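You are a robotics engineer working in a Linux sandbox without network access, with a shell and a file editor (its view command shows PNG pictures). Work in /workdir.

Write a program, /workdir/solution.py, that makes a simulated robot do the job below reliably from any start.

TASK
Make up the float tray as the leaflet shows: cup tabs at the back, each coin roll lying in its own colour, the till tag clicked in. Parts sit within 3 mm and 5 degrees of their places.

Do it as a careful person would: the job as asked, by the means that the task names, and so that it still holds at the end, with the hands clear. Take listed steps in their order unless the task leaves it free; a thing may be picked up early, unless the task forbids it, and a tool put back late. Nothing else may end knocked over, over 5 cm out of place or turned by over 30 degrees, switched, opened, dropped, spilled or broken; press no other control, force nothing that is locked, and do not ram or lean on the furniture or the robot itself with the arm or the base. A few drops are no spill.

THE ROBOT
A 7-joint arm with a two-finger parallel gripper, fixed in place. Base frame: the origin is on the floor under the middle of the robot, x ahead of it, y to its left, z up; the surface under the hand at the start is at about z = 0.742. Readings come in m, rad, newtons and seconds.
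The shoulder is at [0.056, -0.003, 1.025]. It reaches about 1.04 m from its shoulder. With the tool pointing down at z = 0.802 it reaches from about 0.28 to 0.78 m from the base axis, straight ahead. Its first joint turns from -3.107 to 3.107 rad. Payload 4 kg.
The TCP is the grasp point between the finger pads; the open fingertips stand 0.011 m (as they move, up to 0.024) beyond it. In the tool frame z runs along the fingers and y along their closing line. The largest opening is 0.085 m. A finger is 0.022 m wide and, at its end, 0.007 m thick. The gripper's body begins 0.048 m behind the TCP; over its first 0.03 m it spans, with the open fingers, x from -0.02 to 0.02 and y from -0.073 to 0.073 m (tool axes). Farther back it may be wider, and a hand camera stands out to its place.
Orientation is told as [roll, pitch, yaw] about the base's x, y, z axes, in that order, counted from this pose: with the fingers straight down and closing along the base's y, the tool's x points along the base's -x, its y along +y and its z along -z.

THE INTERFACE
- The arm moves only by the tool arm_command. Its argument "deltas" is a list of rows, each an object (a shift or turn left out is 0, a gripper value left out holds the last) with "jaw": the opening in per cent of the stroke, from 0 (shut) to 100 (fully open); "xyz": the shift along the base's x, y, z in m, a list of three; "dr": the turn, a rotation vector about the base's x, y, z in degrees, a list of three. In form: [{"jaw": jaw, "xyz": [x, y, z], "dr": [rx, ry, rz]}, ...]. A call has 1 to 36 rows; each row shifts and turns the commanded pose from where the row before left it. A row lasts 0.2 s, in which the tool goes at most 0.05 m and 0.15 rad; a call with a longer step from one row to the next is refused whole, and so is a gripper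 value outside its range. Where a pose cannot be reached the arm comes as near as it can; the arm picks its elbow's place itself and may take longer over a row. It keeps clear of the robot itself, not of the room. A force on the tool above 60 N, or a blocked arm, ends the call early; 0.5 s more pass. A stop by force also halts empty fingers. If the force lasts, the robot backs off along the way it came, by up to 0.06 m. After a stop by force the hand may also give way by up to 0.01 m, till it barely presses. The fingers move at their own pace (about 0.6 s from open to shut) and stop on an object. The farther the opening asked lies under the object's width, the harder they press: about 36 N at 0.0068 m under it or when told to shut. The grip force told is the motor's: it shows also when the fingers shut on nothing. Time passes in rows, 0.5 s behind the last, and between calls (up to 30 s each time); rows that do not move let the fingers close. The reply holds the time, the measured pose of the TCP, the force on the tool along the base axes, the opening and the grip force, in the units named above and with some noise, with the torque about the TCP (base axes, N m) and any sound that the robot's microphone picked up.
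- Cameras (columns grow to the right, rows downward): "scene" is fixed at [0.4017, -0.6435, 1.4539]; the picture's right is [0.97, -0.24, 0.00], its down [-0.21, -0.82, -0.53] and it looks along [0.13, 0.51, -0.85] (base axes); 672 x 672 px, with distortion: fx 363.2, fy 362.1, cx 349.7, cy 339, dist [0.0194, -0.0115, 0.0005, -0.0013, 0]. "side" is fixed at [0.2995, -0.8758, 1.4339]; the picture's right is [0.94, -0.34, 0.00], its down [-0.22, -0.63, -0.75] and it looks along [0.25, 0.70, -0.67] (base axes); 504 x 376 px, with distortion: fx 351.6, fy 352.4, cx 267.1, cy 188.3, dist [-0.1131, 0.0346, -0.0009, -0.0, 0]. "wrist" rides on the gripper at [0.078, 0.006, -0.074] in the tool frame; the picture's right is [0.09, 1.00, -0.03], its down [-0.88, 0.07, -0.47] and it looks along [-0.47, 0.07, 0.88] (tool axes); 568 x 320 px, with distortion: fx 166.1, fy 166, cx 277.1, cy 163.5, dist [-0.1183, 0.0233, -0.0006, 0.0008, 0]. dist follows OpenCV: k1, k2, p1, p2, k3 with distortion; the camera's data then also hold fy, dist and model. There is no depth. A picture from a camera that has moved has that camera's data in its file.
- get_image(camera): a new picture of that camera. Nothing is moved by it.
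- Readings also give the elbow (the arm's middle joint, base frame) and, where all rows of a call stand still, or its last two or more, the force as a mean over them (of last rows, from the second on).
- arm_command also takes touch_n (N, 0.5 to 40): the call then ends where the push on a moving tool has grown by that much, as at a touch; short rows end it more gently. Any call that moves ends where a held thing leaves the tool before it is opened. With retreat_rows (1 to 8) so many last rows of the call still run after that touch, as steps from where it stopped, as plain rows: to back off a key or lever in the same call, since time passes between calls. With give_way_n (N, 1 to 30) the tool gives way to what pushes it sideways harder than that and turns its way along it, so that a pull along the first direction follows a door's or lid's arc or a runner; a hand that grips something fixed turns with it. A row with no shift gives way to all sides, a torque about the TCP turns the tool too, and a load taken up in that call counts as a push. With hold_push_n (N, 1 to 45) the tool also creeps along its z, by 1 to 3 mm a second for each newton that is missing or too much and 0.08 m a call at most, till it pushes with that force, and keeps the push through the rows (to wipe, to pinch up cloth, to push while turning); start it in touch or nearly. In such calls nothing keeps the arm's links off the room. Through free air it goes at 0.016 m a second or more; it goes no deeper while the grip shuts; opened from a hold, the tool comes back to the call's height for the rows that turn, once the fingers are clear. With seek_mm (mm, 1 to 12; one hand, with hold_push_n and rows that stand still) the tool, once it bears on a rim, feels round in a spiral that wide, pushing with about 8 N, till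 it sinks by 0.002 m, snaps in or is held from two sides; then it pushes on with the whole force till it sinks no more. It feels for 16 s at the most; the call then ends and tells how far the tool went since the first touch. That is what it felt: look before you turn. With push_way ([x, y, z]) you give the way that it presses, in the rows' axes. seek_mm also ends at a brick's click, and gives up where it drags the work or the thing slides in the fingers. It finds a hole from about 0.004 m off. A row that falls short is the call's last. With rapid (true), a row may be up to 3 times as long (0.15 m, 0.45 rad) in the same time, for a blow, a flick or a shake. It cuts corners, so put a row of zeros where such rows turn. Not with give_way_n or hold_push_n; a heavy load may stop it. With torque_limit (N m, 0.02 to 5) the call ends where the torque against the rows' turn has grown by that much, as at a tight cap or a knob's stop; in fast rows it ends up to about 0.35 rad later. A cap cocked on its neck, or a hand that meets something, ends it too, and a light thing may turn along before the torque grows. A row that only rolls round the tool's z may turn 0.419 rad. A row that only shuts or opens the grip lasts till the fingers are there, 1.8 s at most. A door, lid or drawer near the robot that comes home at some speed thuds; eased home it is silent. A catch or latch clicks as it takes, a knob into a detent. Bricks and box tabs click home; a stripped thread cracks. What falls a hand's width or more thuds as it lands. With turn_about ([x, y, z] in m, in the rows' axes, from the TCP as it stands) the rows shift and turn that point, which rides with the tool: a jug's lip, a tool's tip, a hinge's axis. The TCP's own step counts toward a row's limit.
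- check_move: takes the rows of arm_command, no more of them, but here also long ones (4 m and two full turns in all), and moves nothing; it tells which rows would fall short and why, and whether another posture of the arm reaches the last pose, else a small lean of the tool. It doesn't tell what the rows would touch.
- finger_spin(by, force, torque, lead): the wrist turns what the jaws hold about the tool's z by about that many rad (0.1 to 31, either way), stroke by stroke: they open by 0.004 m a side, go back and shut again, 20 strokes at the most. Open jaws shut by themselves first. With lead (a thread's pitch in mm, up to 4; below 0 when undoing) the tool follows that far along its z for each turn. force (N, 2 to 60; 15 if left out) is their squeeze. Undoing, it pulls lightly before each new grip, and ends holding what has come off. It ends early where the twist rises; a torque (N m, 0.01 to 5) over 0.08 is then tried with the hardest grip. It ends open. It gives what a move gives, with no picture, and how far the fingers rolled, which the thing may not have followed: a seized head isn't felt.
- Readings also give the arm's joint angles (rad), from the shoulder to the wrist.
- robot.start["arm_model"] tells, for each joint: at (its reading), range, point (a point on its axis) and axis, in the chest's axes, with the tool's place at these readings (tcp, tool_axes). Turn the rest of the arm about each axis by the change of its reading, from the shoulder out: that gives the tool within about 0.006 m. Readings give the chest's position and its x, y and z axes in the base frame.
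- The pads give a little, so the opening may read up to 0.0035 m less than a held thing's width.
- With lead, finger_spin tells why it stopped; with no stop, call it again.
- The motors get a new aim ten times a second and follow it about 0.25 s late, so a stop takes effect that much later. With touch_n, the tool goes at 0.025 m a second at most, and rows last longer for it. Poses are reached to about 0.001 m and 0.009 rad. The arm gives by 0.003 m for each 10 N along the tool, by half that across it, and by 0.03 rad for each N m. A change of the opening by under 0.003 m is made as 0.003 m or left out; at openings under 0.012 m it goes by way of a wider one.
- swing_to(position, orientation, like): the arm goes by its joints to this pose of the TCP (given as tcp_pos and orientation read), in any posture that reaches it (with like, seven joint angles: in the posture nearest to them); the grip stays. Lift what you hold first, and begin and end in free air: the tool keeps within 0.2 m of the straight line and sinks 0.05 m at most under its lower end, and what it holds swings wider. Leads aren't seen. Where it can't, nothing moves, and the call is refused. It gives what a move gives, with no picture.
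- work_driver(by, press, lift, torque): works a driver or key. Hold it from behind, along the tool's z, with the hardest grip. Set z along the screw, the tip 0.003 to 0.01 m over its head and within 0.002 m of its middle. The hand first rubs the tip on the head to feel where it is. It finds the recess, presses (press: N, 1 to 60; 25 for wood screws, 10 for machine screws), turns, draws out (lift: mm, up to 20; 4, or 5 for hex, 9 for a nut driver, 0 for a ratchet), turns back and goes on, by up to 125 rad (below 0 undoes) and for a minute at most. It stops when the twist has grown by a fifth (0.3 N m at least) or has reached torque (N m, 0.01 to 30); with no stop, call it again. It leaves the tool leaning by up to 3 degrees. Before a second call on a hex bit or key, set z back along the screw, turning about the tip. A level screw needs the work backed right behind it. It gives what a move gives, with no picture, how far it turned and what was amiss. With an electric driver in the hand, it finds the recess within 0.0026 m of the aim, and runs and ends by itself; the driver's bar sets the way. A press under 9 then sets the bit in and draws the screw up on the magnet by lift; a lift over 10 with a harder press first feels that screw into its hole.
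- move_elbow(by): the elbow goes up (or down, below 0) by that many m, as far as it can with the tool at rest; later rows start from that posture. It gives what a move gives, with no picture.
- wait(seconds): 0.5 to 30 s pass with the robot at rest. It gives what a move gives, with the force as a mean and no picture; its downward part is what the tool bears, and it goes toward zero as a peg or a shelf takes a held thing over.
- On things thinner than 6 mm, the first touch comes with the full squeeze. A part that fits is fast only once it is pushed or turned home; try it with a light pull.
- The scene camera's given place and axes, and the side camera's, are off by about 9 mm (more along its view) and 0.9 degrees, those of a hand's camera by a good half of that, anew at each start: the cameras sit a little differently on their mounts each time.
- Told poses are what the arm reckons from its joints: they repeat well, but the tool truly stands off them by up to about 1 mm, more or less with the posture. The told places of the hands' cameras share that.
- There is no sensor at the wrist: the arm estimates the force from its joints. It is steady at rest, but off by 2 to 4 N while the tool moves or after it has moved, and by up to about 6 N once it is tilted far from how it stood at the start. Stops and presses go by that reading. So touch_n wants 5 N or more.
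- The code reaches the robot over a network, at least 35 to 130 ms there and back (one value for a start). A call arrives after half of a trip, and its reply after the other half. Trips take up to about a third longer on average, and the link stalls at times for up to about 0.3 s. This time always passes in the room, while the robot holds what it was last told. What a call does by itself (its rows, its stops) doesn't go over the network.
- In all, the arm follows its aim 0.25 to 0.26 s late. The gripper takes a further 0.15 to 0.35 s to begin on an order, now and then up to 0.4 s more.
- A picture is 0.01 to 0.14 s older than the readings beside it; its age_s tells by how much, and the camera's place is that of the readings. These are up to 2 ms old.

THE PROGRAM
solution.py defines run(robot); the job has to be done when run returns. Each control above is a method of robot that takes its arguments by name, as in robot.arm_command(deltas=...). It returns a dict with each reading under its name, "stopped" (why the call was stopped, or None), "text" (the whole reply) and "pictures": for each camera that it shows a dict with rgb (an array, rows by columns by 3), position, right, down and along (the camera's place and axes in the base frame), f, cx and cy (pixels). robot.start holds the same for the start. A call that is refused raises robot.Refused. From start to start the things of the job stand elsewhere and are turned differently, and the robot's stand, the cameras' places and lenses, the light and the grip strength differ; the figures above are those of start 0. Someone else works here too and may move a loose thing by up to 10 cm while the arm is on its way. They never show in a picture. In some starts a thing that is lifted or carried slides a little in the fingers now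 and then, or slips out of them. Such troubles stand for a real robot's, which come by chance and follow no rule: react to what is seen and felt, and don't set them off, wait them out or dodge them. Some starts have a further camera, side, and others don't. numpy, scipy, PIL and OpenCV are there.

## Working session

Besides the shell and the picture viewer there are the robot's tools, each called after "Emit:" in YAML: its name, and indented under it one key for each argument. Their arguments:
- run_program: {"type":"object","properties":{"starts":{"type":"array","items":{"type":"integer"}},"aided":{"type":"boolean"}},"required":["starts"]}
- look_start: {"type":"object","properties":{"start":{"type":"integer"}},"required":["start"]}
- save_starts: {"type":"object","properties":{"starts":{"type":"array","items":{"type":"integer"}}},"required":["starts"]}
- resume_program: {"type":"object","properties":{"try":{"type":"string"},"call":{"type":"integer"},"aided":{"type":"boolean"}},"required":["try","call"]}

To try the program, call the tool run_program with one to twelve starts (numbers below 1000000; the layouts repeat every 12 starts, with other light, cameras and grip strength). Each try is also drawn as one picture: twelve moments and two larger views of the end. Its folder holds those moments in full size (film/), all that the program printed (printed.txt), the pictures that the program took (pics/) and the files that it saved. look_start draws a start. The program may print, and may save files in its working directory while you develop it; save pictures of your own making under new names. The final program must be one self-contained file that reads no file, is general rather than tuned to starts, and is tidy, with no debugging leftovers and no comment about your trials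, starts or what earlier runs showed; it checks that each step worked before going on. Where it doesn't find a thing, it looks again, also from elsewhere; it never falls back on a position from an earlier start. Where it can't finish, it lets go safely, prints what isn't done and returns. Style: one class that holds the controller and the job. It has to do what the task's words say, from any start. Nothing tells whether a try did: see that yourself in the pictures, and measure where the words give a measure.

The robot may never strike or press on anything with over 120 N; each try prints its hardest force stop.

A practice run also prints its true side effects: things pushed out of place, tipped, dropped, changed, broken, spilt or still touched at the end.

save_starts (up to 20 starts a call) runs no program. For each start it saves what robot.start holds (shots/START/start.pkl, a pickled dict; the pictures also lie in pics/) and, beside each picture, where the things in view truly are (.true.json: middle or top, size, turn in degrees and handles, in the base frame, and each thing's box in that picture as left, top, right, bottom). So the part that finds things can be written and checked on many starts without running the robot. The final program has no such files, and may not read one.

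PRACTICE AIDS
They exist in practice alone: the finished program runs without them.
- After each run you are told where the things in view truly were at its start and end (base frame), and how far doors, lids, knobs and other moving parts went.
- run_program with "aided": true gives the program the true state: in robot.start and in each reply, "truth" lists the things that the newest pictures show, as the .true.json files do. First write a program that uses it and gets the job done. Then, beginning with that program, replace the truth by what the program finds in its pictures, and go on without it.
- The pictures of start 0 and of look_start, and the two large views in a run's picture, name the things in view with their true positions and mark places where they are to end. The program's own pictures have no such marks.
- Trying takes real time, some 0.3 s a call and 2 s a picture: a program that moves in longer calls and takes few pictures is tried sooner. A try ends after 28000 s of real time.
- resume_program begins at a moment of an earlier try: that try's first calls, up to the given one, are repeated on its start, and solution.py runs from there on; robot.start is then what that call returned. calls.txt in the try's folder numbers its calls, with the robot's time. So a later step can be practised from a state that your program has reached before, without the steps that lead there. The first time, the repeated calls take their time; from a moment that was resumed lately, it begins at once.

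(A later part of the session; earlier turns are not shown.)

View /workdir/v/m.png

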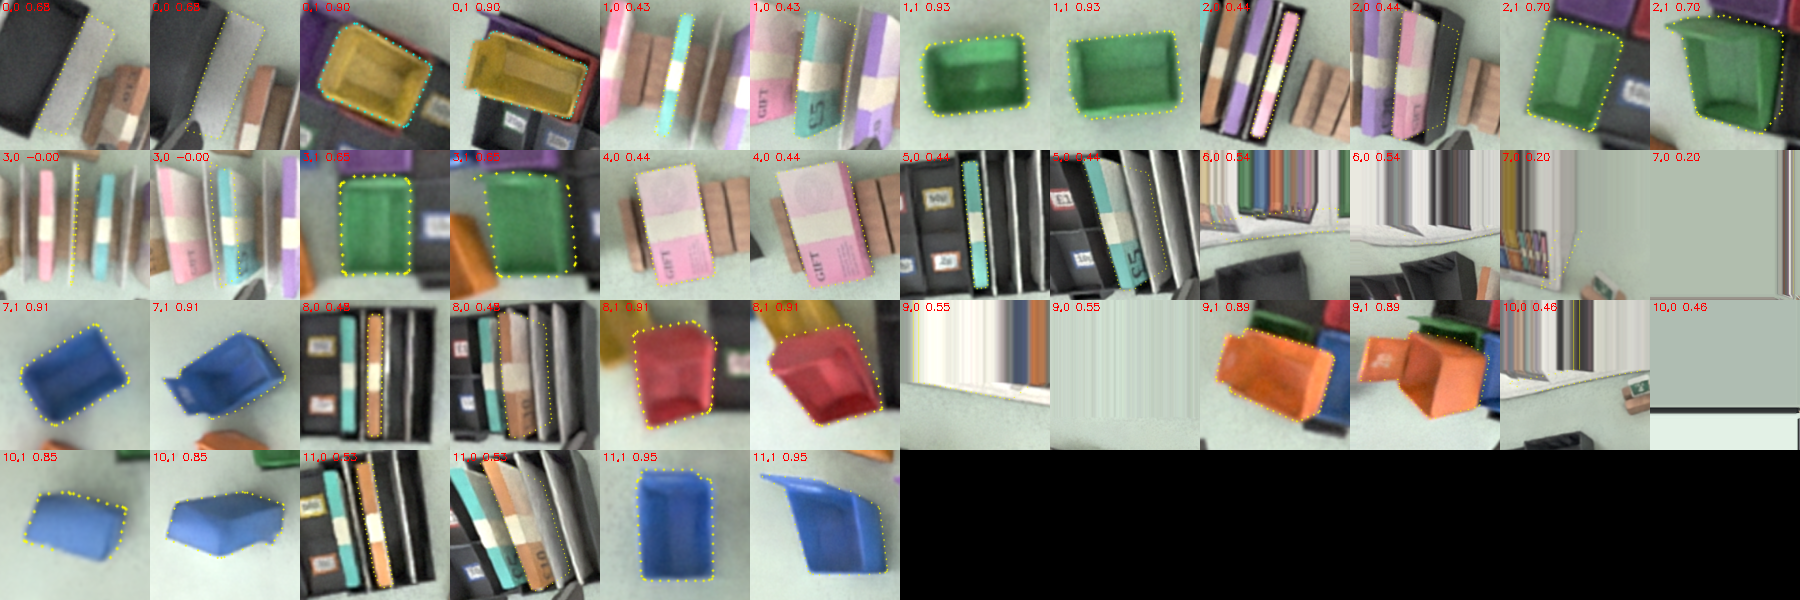

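```bash
cd /workdir && ls && wc -l main.py main_v1.py dev.py
```

```text
base.py
brief.sh
chroma.py
dev.py
edit1.py
ex1.py
ex2.py
fcup.py
ftray.py
fx.py
jt.py
lm.py
main.py
main_v1.py
mk.sh
mkres.py
mo.py
mont.py
offl.py
ov.py
p5.pkl
picmap.py
pics
replay.py
res.py
rp
runs
shots
solution.py
start0
t1.py
t2.py
t3.py
tab.py
tloc.py
v
vis.py
  1159 main.py
   947 main_v1.py
    69 dev.py
  2175 total
```

```bash
cd /workdir && sed -n 1,520p main.py
```

```text
"""Makes up the float tray in the leaflet's order: dividers, note bundles, cups, coin rolls, till tag.

Things are found by colour in the hand camera's pictures and then placed exactly by fitting their outlines.
Poses are 4x4 matrices. Shapes are given in nominal millimetres; the kit's true scale is measured on the tray.
The tray's x runs to its back, its y to its left; a cup's x runs to its tab, the tag's x away from its label.
"""
from types import SimpleNamespace as Record

import cv2
import numpy as np
from scipy import ndimage
from scipy.spatial.transform import Rotation

MM = 0.001
TABLE_ABOUT = 0.742
TABLE_TINT = np.array([0.93, 1.0, 0.92], np.float32)
FINGERTIP = 0.024
WIDE_OPEN = 0.085
SHOULDER = np.array([0.06, 0.0, 1.025])
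UPPER_ARM, FOREARM, HAND_LENGTH = 0.421, 0.314, 0.31
WRIST_REACH = 0.724
DOWN = np.diag([-1.0, 1.0, -1.0, 1.0])
WORK_AREA = (0.24, 0.90, -0.70, 0.66)
SURVEY = [(0.60, -0.05, 0.36), (0.55, -0.42, 0.33), (0.68, 0.22, 0.32), (0.50, 0.32, 0.32)]

# lowest hue, highest hue, least saturation
COLOURS = {
    "purple": (248, 295, 0.25), "red": (-13, 12, 0.35), "yellow": (34, 62, 0.42),
    "green": (95, 160, 0.25), "blue": (203, 245, 0.30), "orange": (12, 34, 0.50),
    "teal": (158, 203, 0.20), "brown": (10, 38, 0.30), "violet": (245, 295, 0.20),
    "pink": (-45, -5, 0.17), "wood": (2, 42, 0.17), "label": (130, 190, 0.18),
}
# red and blue less green, as shares of the brightness
TINTS = {
    "white": (0.0, -0.01), "table": (-0.075, -0.08), "cream": (0.04, -0.13), "pale teal": (-0.07, -0.07),
    "pale brown": (0.11, -0.13), "pale violet": (0.06, 0.045), "pale pink": (0.155, -0.02),
}


# ---------------------------------------------------------------- geometry

def shift(x=0.0, y=0.0, z=0.0):
    pose = np.eye(4)
    pose[:3, 3] = x, y, z
    return pose


def turn(x=0.0, y=0.0, z=0.0):
    pose = np.eye(4)
    pose[:3, :3] = cv2.Rodrigues(np.array([x, y, z], float))[0]
    return pose


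def nudge(six):
    return shift(*six[:3]) @ turn(*six[3:6])


def zoom(factor):
    return np.diag([factor, factor, factor, 1.0])


def inverse(pose):
    return np.linalg.inv(pose)


def apply(pose, points):
    return np.asarray(points) @ pose[:3, :3].T + pose[:3, 3]


def rotvec(pose):
    return Rotation.from_matrix(pose[:3, :3]).as_rotvec()


def heading(pose):
    return np.arctan2(pose[1, 0], pose[0, 0])


def bearing(pose):
    return np.arctan2(pose[1, 3] - SHOULDER[1], pose[0, 3] - SHOULDER[0])


def distance(a, b):
    return np.linalg.norm((a - b)[:2, 3])


def at_height(pose, z):
    return shift(z=z - pose[2, 3]) @ pose


def split_tool(pose):
    """A tool pose as x, y, z, two tilts and a yaw that is unwound to lie in the last joint's range."""
    axis = np.cross([0, 0, -1], pose[:3, 2])
    tilt = axis * np.arccos(np.clip(-pose[2, 2], -1, 1)) / max(np.linalg.norm(axis), 1e-9)
    yaw = heading(turn(*-tilt) @ pose @ DOWN)
    return np.array([*pose[:3, 3], *tilt[:2], bearing(pose) + (yaw - bearing(pose)) % (2 * np.pi)])


def join_tool(six):
    return shift(*six[:3]) @ turn(*six[3:5]) @ turn(z=six[5]) @ DOWN


def wrist_twist(pose):
    """How far the last joint stands from the middle of its range at this tool pose."""
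    return abs(split_tool(pose)[5] - bearing(pose) - np.pi)


def within_reach(pose):
    return np.linalg.norm(apply(pose, [0, 0, -HAND_LENGTH]) - SHOULDER) < WRIST_REACH


def lean_to_reach(pose):
    """The tool pose, leant outward about its TCP as far as the arm needs."""
    axis = np.array([np.sin(bearing(pose)), -np.cos(bearing(pose)), 0])
    leant = [pose @ turn(*pose[:3, :3].T @ axis * angle) for angle in np.arange(0, 0.8, 0.02)]
    return next(filter(within_reach, leant), leant[-1])


def box(x0, x1, y0, y1, z0, z1):
    return np.array([[x, y, z] for x in (x0, x1) for y in (y0, y1) for z in (z0, z1)], float)


def slab(length, width, z0, z1):
    return box(-length / 2, length / 2, -width / 2, width / 2, z0, z1)


def rounded(length, width, z, radius=4.5):
    angle = np.radians([0, 30, 60, 90])
    corner = np.stack([length / 2 + radius * (np.cos(angle) - 1), width / 2 + radius * (np.sin(angle) - 1),
                       np.full(4, z)], 1)
    return np.concatenate([corner * [i, j, 1] for i in (-1, 1) for j in (-1, 1)])


def cylinder(length, diameter):
    angle = np.linspace(0, 2 * np.pi, 32, endpoint=False)
    return np.array([[x, diameter / 2 * np.cos(a), diameter / 2 * (1 + np.sin(a))]
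                     for x in (-length / 2, length / 2) for a in angle])


def entry(origin, directions, corners):
    """How far along each ray the upright box round these corners begins; infinite where the ray misses it."""
    with np.errstate(divide="ignore", invalid="ignore"):
        a, b = (corners.min(0) - origin) / directions, (corners.max(0) - origin) / directions
    near = np.maximum(np.minimum(a, b).max(-1), 0)
    return np.where(near < np.maximum(a, b).min(-1), near, np.inf)


# ---------------------------------------------------------------- the kit

TRAY = [box(-83.5, 83.5, -34.4, 151.5, 0, 24), box(-83.5, 83.5, -151.5, -34.4, 0, 45),
        box(-98.5, -83.5, 35.3, 78.7, 0, 21.5)]
TRAY_FLOOR = 4.8
SLOTS = [-64, -93, -122]
TRAY_WALLS = [slab(167, 303, 0, TRAY_FLOOR), TRAY[2],
              *(box(x, x + 2.5, -34.4, 151.5, 0, 24) for x in (-83.5, -1.25, 81)),
              *(box(x, x + 2.5, -151.5, -34.4, 0, 45) for x in (-83.5, 81)),
              *(slab(167, 2.5, 0, 24 if y > 0 else 45) + [0, y, 0] for y in (150.25, 88, 26, -35.65, -150.25)),
              *(slab(7, 7, 0, 40) + [x, y, 0] for x in (-77.5, 77.5) for y in SLOTS)]
CELLS = {"purple": (41, 119), "red": (41, 57), "yellow": (41, -5),
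         "green": (-41, 119), "blue": (-41, 57), "orange": (-41, -5)}
LABELS = [slab(26, 38, 5, 5.01) + [x, y, 0] for x, y in CELLS.values()]
CUP_RIM = TRAY_FLOOR + 32
CUP_TAB = box(34.5, 38.5, -19, 19, 31, 50)
CUP_WALLS = [CUP_TAB, slab(72, 51, 0, 2.5), *(slab(3, 55, 0, 32) + [x, 0, 0] for x in (-36.5, 36.5)),
             *(slab(75, 2.5, 0, 32) + [0, y, 0] for y in (-27, 27)),
             *(slab(72, 6, 0, 10) + [0, y, 0] for y in (-23, 23))]
# length, height, place in the tray
BUNDLES = {"teal": (125, 65, -49.9), "brown": (132, 69, -78.5), "violet": (139, 73, -107.5), "pink": (130, 68, -136.2)}
# length, diameter
ROLLS = {"purple": (50, 28.4), "red": (56, 23.4), "yellow": (53, 27.3),
         "green": (51, 21.4), "blue": (55, 24.5), "orange": (51, 25.9)}


def kit():
    """The parts in the leaflet's order.

    solids: convex pieces of the outline; walls: pieces that the fingers must miss; stand: the wood that the part
    comes in, with its foot at the height seat; goal: its place in the tray; pinch: where the fingertips go;
    across: whether they close along its x; thick: the width gripped; loose: whether it may now lie in any way.
    """
    def part(kind, name, colour, looks, solids, **fields):
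        corners = np.concatenate(solids)
        usual = dict(walls=solids, corners=corners, size=np.ptp(corners, axis=0), stand=None, seat=8, across=False,
                     two_way=True, pose=None, home=None, loose=False, done=False)
        return Record(kind=kind, name=name, colour=colour, looks=looks, solids=solids, **{**usual, **fields})

    rack = slab(90, 40, 0, 26)
    parts = [part("divider", f"divider {i + 1}", None, ("white",), [slab(159, 3, 0, 46)],
                  stand=rack, goal=(0, y, TRAY_FLOOR), pinch=(0, 0, 35.5), thick=3)
             for i, y in enumerate(SLOTS)]
    parts += [part("bundle", f"{colour} bundle", colour, (colour, f"pale {colour}", "cream"), [slab(length, 14, 0, top)],
                   stand=rack, goal=(0, y, TRAY_FLOOR), pinch=(0, 0, top - 14.5), thick=14)
              for colour, (length, top, y) in BUNDLES.items()]
    cup = [np.concatenate([rounded(72.5, 51.5, 0), rounded(77, 57, 32)]), CUP_TAB]
    parts += [part("cup", f"{colour} cup", colour, (colour,), cup, walls=CUP_WALLS, seat=0,
                   goal=(*cell, TRAY_FLOOR), pinch=(36.5, 0, 35), thick=4, across=True, two_way=False)
              for colour, cell in CELLS.items()]
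    parts += [part("roll", f"{colour} roll", colour, (colour,), [cylinder(length, diameter)], stand=slab(44, 47, 0, 9),
                   goal=(*CELLS[colour], TRAY_FLOOR + 2.5), pinch=(0, 0, diameter / 2 - 4), thick=diameter)
              for colour, (length, diameter) in ROLLS.items()]
    parts.append(part("tag", "till tag", None, ("white", "label"), [slab(8, 36, 0, 48)], stand=slab(44, 60, 0, 22),
                      goal=(-91.3, 57, 5.5), pinch=(0, 0, 33), thick=36))
    return parts


# ---------------------------------------------------------------- pictures

def distort(lens, flat):
    k1, k2, p1, p2, k3 = lens.dist
    x, y = flat[..., 0], flat[..., 1]
    r2 = x * x + y * y
    k = 1 + r2 * (k1 + r2 * (k2 + r2 * k3))
    return np.stack([x * k + 2 * p1 * x * y + p2 * (r2 + 2 * x * x),
                     y * k + p1 * (r2 + 2 * y * y) + 2 * p2 * x * y], -1)


def flatten(points):
    return np.clip(points[..., :2] / np.maximum(points[..., 2:], 1e-3), -50, 50)


def project(lens, points):
    """Pixels of points that are given in the camera's frame."""
    return distort(lens, flatten(points)) * lens.f + lens.centre


def make_lens(picture):
    rows, columns = picture["rgb"].shape[:2]
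    lens = Record(f=np.array([picture["f"], picture.get("fy", picture["f"])]),
                  centre=np.array([picture["cx"], picture["cy"]]) - 0.5,
                  dist=np.array(picture.get("dist", np.zeros(5)), float))
    seen = (np.stack(np.meshgrid(np.arange(columns), np.arange(rows)), -1) - lens.centre) / lens.f
    flat = seen.copy()
    for _ in range(30):
        flat = np.clip(flat + 0.4 * (seen - distort(lens, flat)), -4, 4)
    lens.rays = np.concatenate([flat, np.ones_like(flat[..., :1])], -1).astype(np.float32)
    lens.sharp = np.zeros((rows, columns), bool)
    lens.sharp[3:-3, 3:-3] = np.linalg.norm(flat[3:-3, 3:-3], axis=-1) < 1.7
    return lens


def camera_pose(picture):
    pose = shift(*picture["position"])
    pose[:3, :3] = Rotation.from_matrix(np.array([picture["right"], picture["down"], picture["along"]]).T).as_matrix()
    return pose


def tool_pose(reply):
    pose = shift(*reply["tcp_pos"])
    pose[:3, :3] = Rotation.from_euler("xyz", reply["orientation"]).as_matrix()
    return pose @ DOWN


def sample(image, pixels, mode=cv2.INTER_LINEAR):
    grid = np.clip(pixels, -9, 9000).astype(np.float32)
    values = cv2.remap(np.asarray(image, np.float32), grid.reshape(len(grid), -1, 2), None, mode)
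    return values.reshape(grid.shape[:-1])


def coloured(view, colour):
    if colour == "black":
        return (view.val < 0.5) & (view.sat * view.val < 0.12)
    if colour in TINTS:
        return (np.linalg.norm(view.tint - np.float32(TINTS[colour]), axis=2) < 0.055) & (view.val > 0.42)
    low, high, saturation = COLOURS[colour]
    return ((view.hue - low) % 360 < high - low) & (view.sat > saturation) & (view.sat * view.val > 0.08)


def resembles(view, colours):
    """Where any of these colours shows, with print and seams filled in."""
    return ~grow(~grow(np.any([coloured(view, colour) for colour in colours], 0), 2), 2)


def purity(view, colour):
    """How much of this colour each pixel has; it falls off steeply at the edge of such a thing."""
    off = np.radians(view.hue - np.mean(COLOURS[colour][:2]))
    return (view.sat * view.val * np.maximum(np.cos(off) - 1.2 * abs(np.sin(off)), -0.3)).astype(np.float32)


def bare(view):
    return (view.val > 0.5) & (view.sat < 0.22)


def grow(mask, pixels):
    return cv2.dilate(mask.astype(np.uint8), np.ones((2 * pixels + 1,) * 2, np.uint8)) > 0


def outline(lens, solids, to_camera, step=2.5):
    """Points along the outline of a group of convex solids, their pixels and the outward normals there."""
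    pieces, hulls = [], []
    for number, solid in enumerate(solids):
        seen = apply(to_camera, solid)
        ring = cv2.convexHull(flatten(seen).astype(np.float32), returnPoints=False)[:, 0]
        hulls.append(flatten(seen)[ring])
        way = seen / np.linalg.norm(seen, axis=1, keepdims=True)
        for i, j in zip(ring, np.roll(ring, -1)):
            count = max(1, int(np.linalg.norm(way[i] - way[j]) * lens.f[0] / step))
            along = solid[j] - solid[i]
            pieces.append((solid[i] + (np.arange(count)[:, None] + 0.5) / count * along,
                           np.tile(along, (count, 1)), np.full(count, number)))
    points, along, owner = (np.concatenate(each) for each in zip(*pieces))
    flat = flatten(apply(to_camera, points))
    keep = np.ones(len(points), bool)
    for number, hull in enumerate(hulls):
        side = np.roll(hull, -1, 0) - hull
        side /= np.linalg.norm(side, axis=1, keepdims=True) + 1e-12
        arm = flat[:, None] - hull
        inside = (side[:, 0] * arm[..., 1] - side[:, 1] * arm[..., 0]).min(1) > -1 / lens.f[0]
        keep &= ~inside | (owner == number)
    pixels = project(lens, apply(to_camera, points))
    tangent = project(lens, apply(to_camera, points + 1e-3 * along)) - pixels
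    tangent /= np.linalg.norm(tangent, axis=1, keepdims=True) + 1e-12
    return points[keep], pixels[keep], (tangent[:, ::-1] * [1, -1])[keep]


def find_edges(sight, to_camera, reach):
    """Where the contrast falls most steeply within reach of each unhidden outline point."""
    view = sight.view
    points, pixels, normals = outline(view.lens, sight.solids, to_camera)
    clear = view.clear & ~getattr(sight, "hidden", np.False_)
    shown = sample(clear, pixels) > 0.99 if len(pixels) else np.zeros(0, bool)
    if hasattr(view, "depth") and len(pixels):
        shown &= apply(to_camera, points)[:, 2] < sample(view.depth, pixels, cv2.INTER_NEAREST) + 0.006
    points, pixels, normals = points[shown], pixels[shown], normals[shown]
    if not len(points):
        return points, pixels, normals, 0
    steps = np.arange(-reach - 1, reach + 1.01, 0.5)
    lines = pixels[:, None] + steps[:, None] * normals[:, None]
    aside = (normals[:, ::-1] * [-1, 1])[:, None]
    profile = sum(sample(sight.contrast, lines + k * aside, cv2.INTER_CUBIC) for k in (-1, 0, 1)) / 3
    fall = cv2.GaussianBlur(profile[:, :-2] - profile[:, 2:], (5, 1), 1.0)
    best = (fall[:, 1:-1] * np.exp(-0.4 * (steps[2:-2] / reach) ** 2)).argmax(1) + 1
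    before, peak, after = (fall[np.arange(len(best)), best + k] for k in (-1, 0, 1))
    offset = steps[best + 1] + 0.25 * np.clip((before - after) / np.minimum(before - 2 * peak + after, -1e-9), -2, 2)
    found = pixels + offset[:, None] * normals
    good = (peak >= np.maximum(before, after)) & (peak > max(0.018, 0.25 * np.percentile(peak, 75)))
    good &= sample(clear, found) > 0.99
    if sight.ground is not None:
        good &= sample(sight.ground, found + 3 * normals) > 0.5
    return points[good], found[good], normals[good], len(points)


def align(sights, spread, reaches):
    """Fits outlines to pictures.

    Each sight's place(x) maps its solids into its camera; spread is how far each x may be expected to go.
    Returns x, the share of the unhidden outline that lies on an edge, and the number of such points.
    """
    spread = np.array(spread, float)
    count = len(spread)
    state = np.zeros(count + len(sights))
    hits = shown = 0
    for reach in reaches:
        edges = [find_edges(sight, sight.place(state[:count] * spread), reach) for sight in sights]
        shown = sum(edge[3] for edge in edges)

        def misses(x):
            return np.concatenate([((project(sight.view.lens, apply(sight.place(x * spread), points)) - found)
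                                    * normals).sum(1) for sight, (points, found, normals, _) in zip(sights, edges)])

        miss = misses(state[:count])
        if len(miss) < 6:
            return state[:count] * spread, 0.0, 0
        slopes = np.array([(misses(state[:count] + 1e-3 * unit) - miss) * 1e3 for unit in np.eye(count)]).T
        # blur moves the edges of each sight in or out by a fraction of a pixel
        blur = 0.25 * np.repeat(np.eye(len(sights)), [len(edge[0]) for edge in edges], 0)
        miss, slopes = miss + blur @ state[count:], np.hstack([slopes, blur])
        step = np.zeros(len(state))
        for k in range(10):
            weight = 1 / (1 + ((miss + slopes @ step) / max(0.5, reach / (1 + k))) ** 2)
            step = -np.linalg.solve(slopes.T @ (slopes * weight[:, None]) + np.eye(len(state)),
                                    slopes.T @ (weight * miss) + state)
        state += step
        hits = int((abs(miss + slopes @ step) < 1.0).sum())
    return state[:count] * spread, hits / max(shown, 1), hits


def from_above(view, image, z, area, cell):
    """The image as it would lie on the level z, with zeros where it is hidden."""
    x, y = np.meshgrid(np.arange(area[0], area[1], cell), np.arange(area[2], area[3], cell), indexing="ij")
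    points = apply(inverse(view.camera), np.stack([x, y, np.full_like(x, z)], -1))
    return sample(image * view.clear, project(view.lens, points))


def match(layers, area, cell, angles):
    """The best place and heading for a pattern.

    Each layer is a map and its patches (x0, x1, y0, y1, weight); a patch counts by the map's mean over it.
    """
    half = int(max(np.hypot(max(-p[0], p[1]), max(-p[2], p[3])) for _, patches in layers for p in patches) / cell) + 1
    x, y = np.mgrid[-half:half + 1, -half:half + 1] * cell
    best = (-np.inf, None)
    for angle in angles:
        u, v = x * np.cos(angle) + y * np.sin(angle), y * np.cos(angle) - x * np.sin(angle)
        score = 0
        for chart, patches in layers:
            kernel = 0
            for x0, x1, y0, y1, weight in patches:
                cover = np.clip(np.minimum(np.minimum(u - x0, x1 - u), np.minimum(v - y0, y1 - v)) / cell + 0.5, 0, 1)
                kernel = kernel + weight * cover / cover.sum()
            score = score + cv2.filter2D(chart, -1, kernel.astype(np.float32), borderType=cv2.BORDER_CONSTANT)
        i, j = np.unravel_index(score.argmax(), score.shape)
        if score[i, j] > best[0]:
            best = (float(score[i, j]), shift(area[0] + i * cell, area[2] + j * cell) @ turn(z=angle))
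    return best


def island(length, width, gap, rim):
    """Patches for a rectangle that stands out from what is round it."""
    a, b = length / 2, width / 2
    return [(-a, a, -b, b, 1.0), (a + gap, a + gap + rim, -b, b, -0.2), (-a - gap - rim, -a - gap, -b, b, -0.2),
            (-a, a, b + gap, b + gap + rim, -0.2), (-a, a, -b - gap - rim, -b - gap, -0.2)]


def around(pose, radius):
    return pose[0, 3] - radius, pose[0, 3] + radius, pose[1, 3] - radius, pose[1, 3] + radius


class FloatTrayJob:
    """The controller and the job."""

    def __init__(self, robot):
        self.robot = robot
        self.reply = robot.start
        self.tool = tool_pose(robot.start)
        self.aim = self.tool.copy()
        picture = robot.start["pictures"]["wrist"]
        self.lens = make_lens(picture)
        self.told_mount = inverse(self.tool) @ camera_pose(picture)
        self.mount_error = np.eye(4)
        self.hand_masks = {}
        self.table = TABLE_ABOUT
        self.table_colour = None
        self.unit = MM
        self.tray = None
        self.overview = []
        self.parts = kit()
        self.emptied = []
        self.clicked = False
        self.carrying = None

    # ------------------------------------------------------------ moving

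    def note(self, reply):
        self.reply, self.tool = reply, tool_pose(reply)
        self.clicked |= any(sound in reply["text"] for sound in ("snap", "click"))
        off = inverse(self.aim) @ self.tool
        if reply["stopped"] or np.linalg.norm(off[:3, 3]) > 0.004 or np.linalg.norm(rotvec(off)) > 0.03:
            self.aim = self.tool.copy()
            return False
        return True

    def go(self, goal, step=0.045, opening=None, **guards):
        """Moves the tool in a straight line; tells whether it arrived."""
        start, end = split_tool(self.aim), split_tool(goal)
        span = end - start
        count = max(np.linalg.norm(span[:3]) / step, (np.linalg.norm(span[3:5]) + abs(span[5])) / 0.14)
        paces = np.ones(max(1, int(np.ceil(count))))
        if step > 0.02:
            paces = np.concatenate([[0.4], paces, [0.4, 0.1, 0.0]])
        poses = [self.aim] + [join_tool(start + span * share) for share in np.cumsum(paces) / paces.sum()]
        rows = [{"xyz": (b[:3, 3] - a[:3, 3]).tolist(), "dr": np.degrees(rotvec(b @ inverse(a))).tolist()}
                for a, b in zip(poses, poses[1:])]
        if opening is not None:
            rows[0]["jaw"] = float(np.clip(opening / 0.085 * 100, 0, 100))
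        for first in range(0, len(rows), 36):
            self.aim = poses[min(first + 36, len(rows))]
            if not self.note(self.robot.arm_command(deltas=rows[first:first + 36], **guards)):
                return False
        return True

    def settle(self, goal):
        """Goes to a nearby pose in free air and takes up what the arm has strayed from its aim."""
        arrived = self.go(goal, step=0.025)
        off = inverse(goal) @ self.tool
        if arrived and (np.linalg.norm(off[:3, 3]) > 0.0009 or np.linalg.norm(rotvec(off)) > 0.008):
            self.aim = self.tool.copy()
            arrived = self.go(goal, step=0.025)
        return arrived

    def travel(self, goal, clearance=0.118, opening=None):
        """Rises to a free height, crosses, and comes down on the goal."""
        level = self.table + clearance
        if np.linalg.norm(split_tool(goal) - split_tool(self.aim)) < 0.04:
            return self.go(goal, opening=opening)
        if self.aim[2, 3] < level - 0.005 and not self.go(lean_to_reach(at_height(self.aim, level))):
            return False
        if not self.go(lean_to_reach(at_height(goal, max(level, goal[2, 3]))), opening=opening):
            return False
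        return goal[2, 3] >= level - 1e-6 or self.go(goal)

    def jaws(self, opening):
        self.note(self.robot.arm_command(deltas=[{"jaw": float(np.clip(opening / 0.085 * 100, 0, 100))}]))

    def take_posture(self):
        """Brings the elbow up and the camera to the far side, where the wrist can turn either way."""
        position = [0.48, 0.0, self.table + 0.28]
        self.aim = join_tool([*position, 0, 0, np.pi])
        try:
            self.note(self.robot.swing_to(position=position, orientation=[0, 0, np.pi],
                                          like=[0, 0.3, 0, 1.6, 0, 1.25, 0]))
        except self.robot.Refused:
            goal, self.aim = self.aim, self.tool.copy()
            self.go(goal)

    # ------------------------------------------------------------ looking

    def hand_mask(self):
        half = round(self.reply["gripper_width"] / 2, 3)
        if half not in self.hand_masks:
            tip = np.sqrt(0.0575 ** 2 - (half - 0.0057) ** 2) - 0.033
            finger = box(-0.013, 0.013, half - 0.002, half + 0.014, tip - 0.05, tip + 0.002)
            body = box(-0.022, 0.022, -0.078, 0.078, -0.2, tip - 0.06)
            knuckle = box(-0.021, 0.021, half - 0.004, half + 0.037, tip - 0.07, tip - 0.04)
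            mount = self.told_mount @ self.mount_error
            rays = self.lens.rays @ mount[:3, :3].T.astype(np.float32)
            self.hand_masks[half] = np.any([entry(mount[:3, 3], rays, piece) < np.inf for piece in (
                finger, finger * [1, -1, 1], knuckle, knuckle * [1, -1, 1], body)], 0)
        return self.hand_masks[half]

    def look(self):
        """A picture from the hand, with its colours balanced on the table top."""
```

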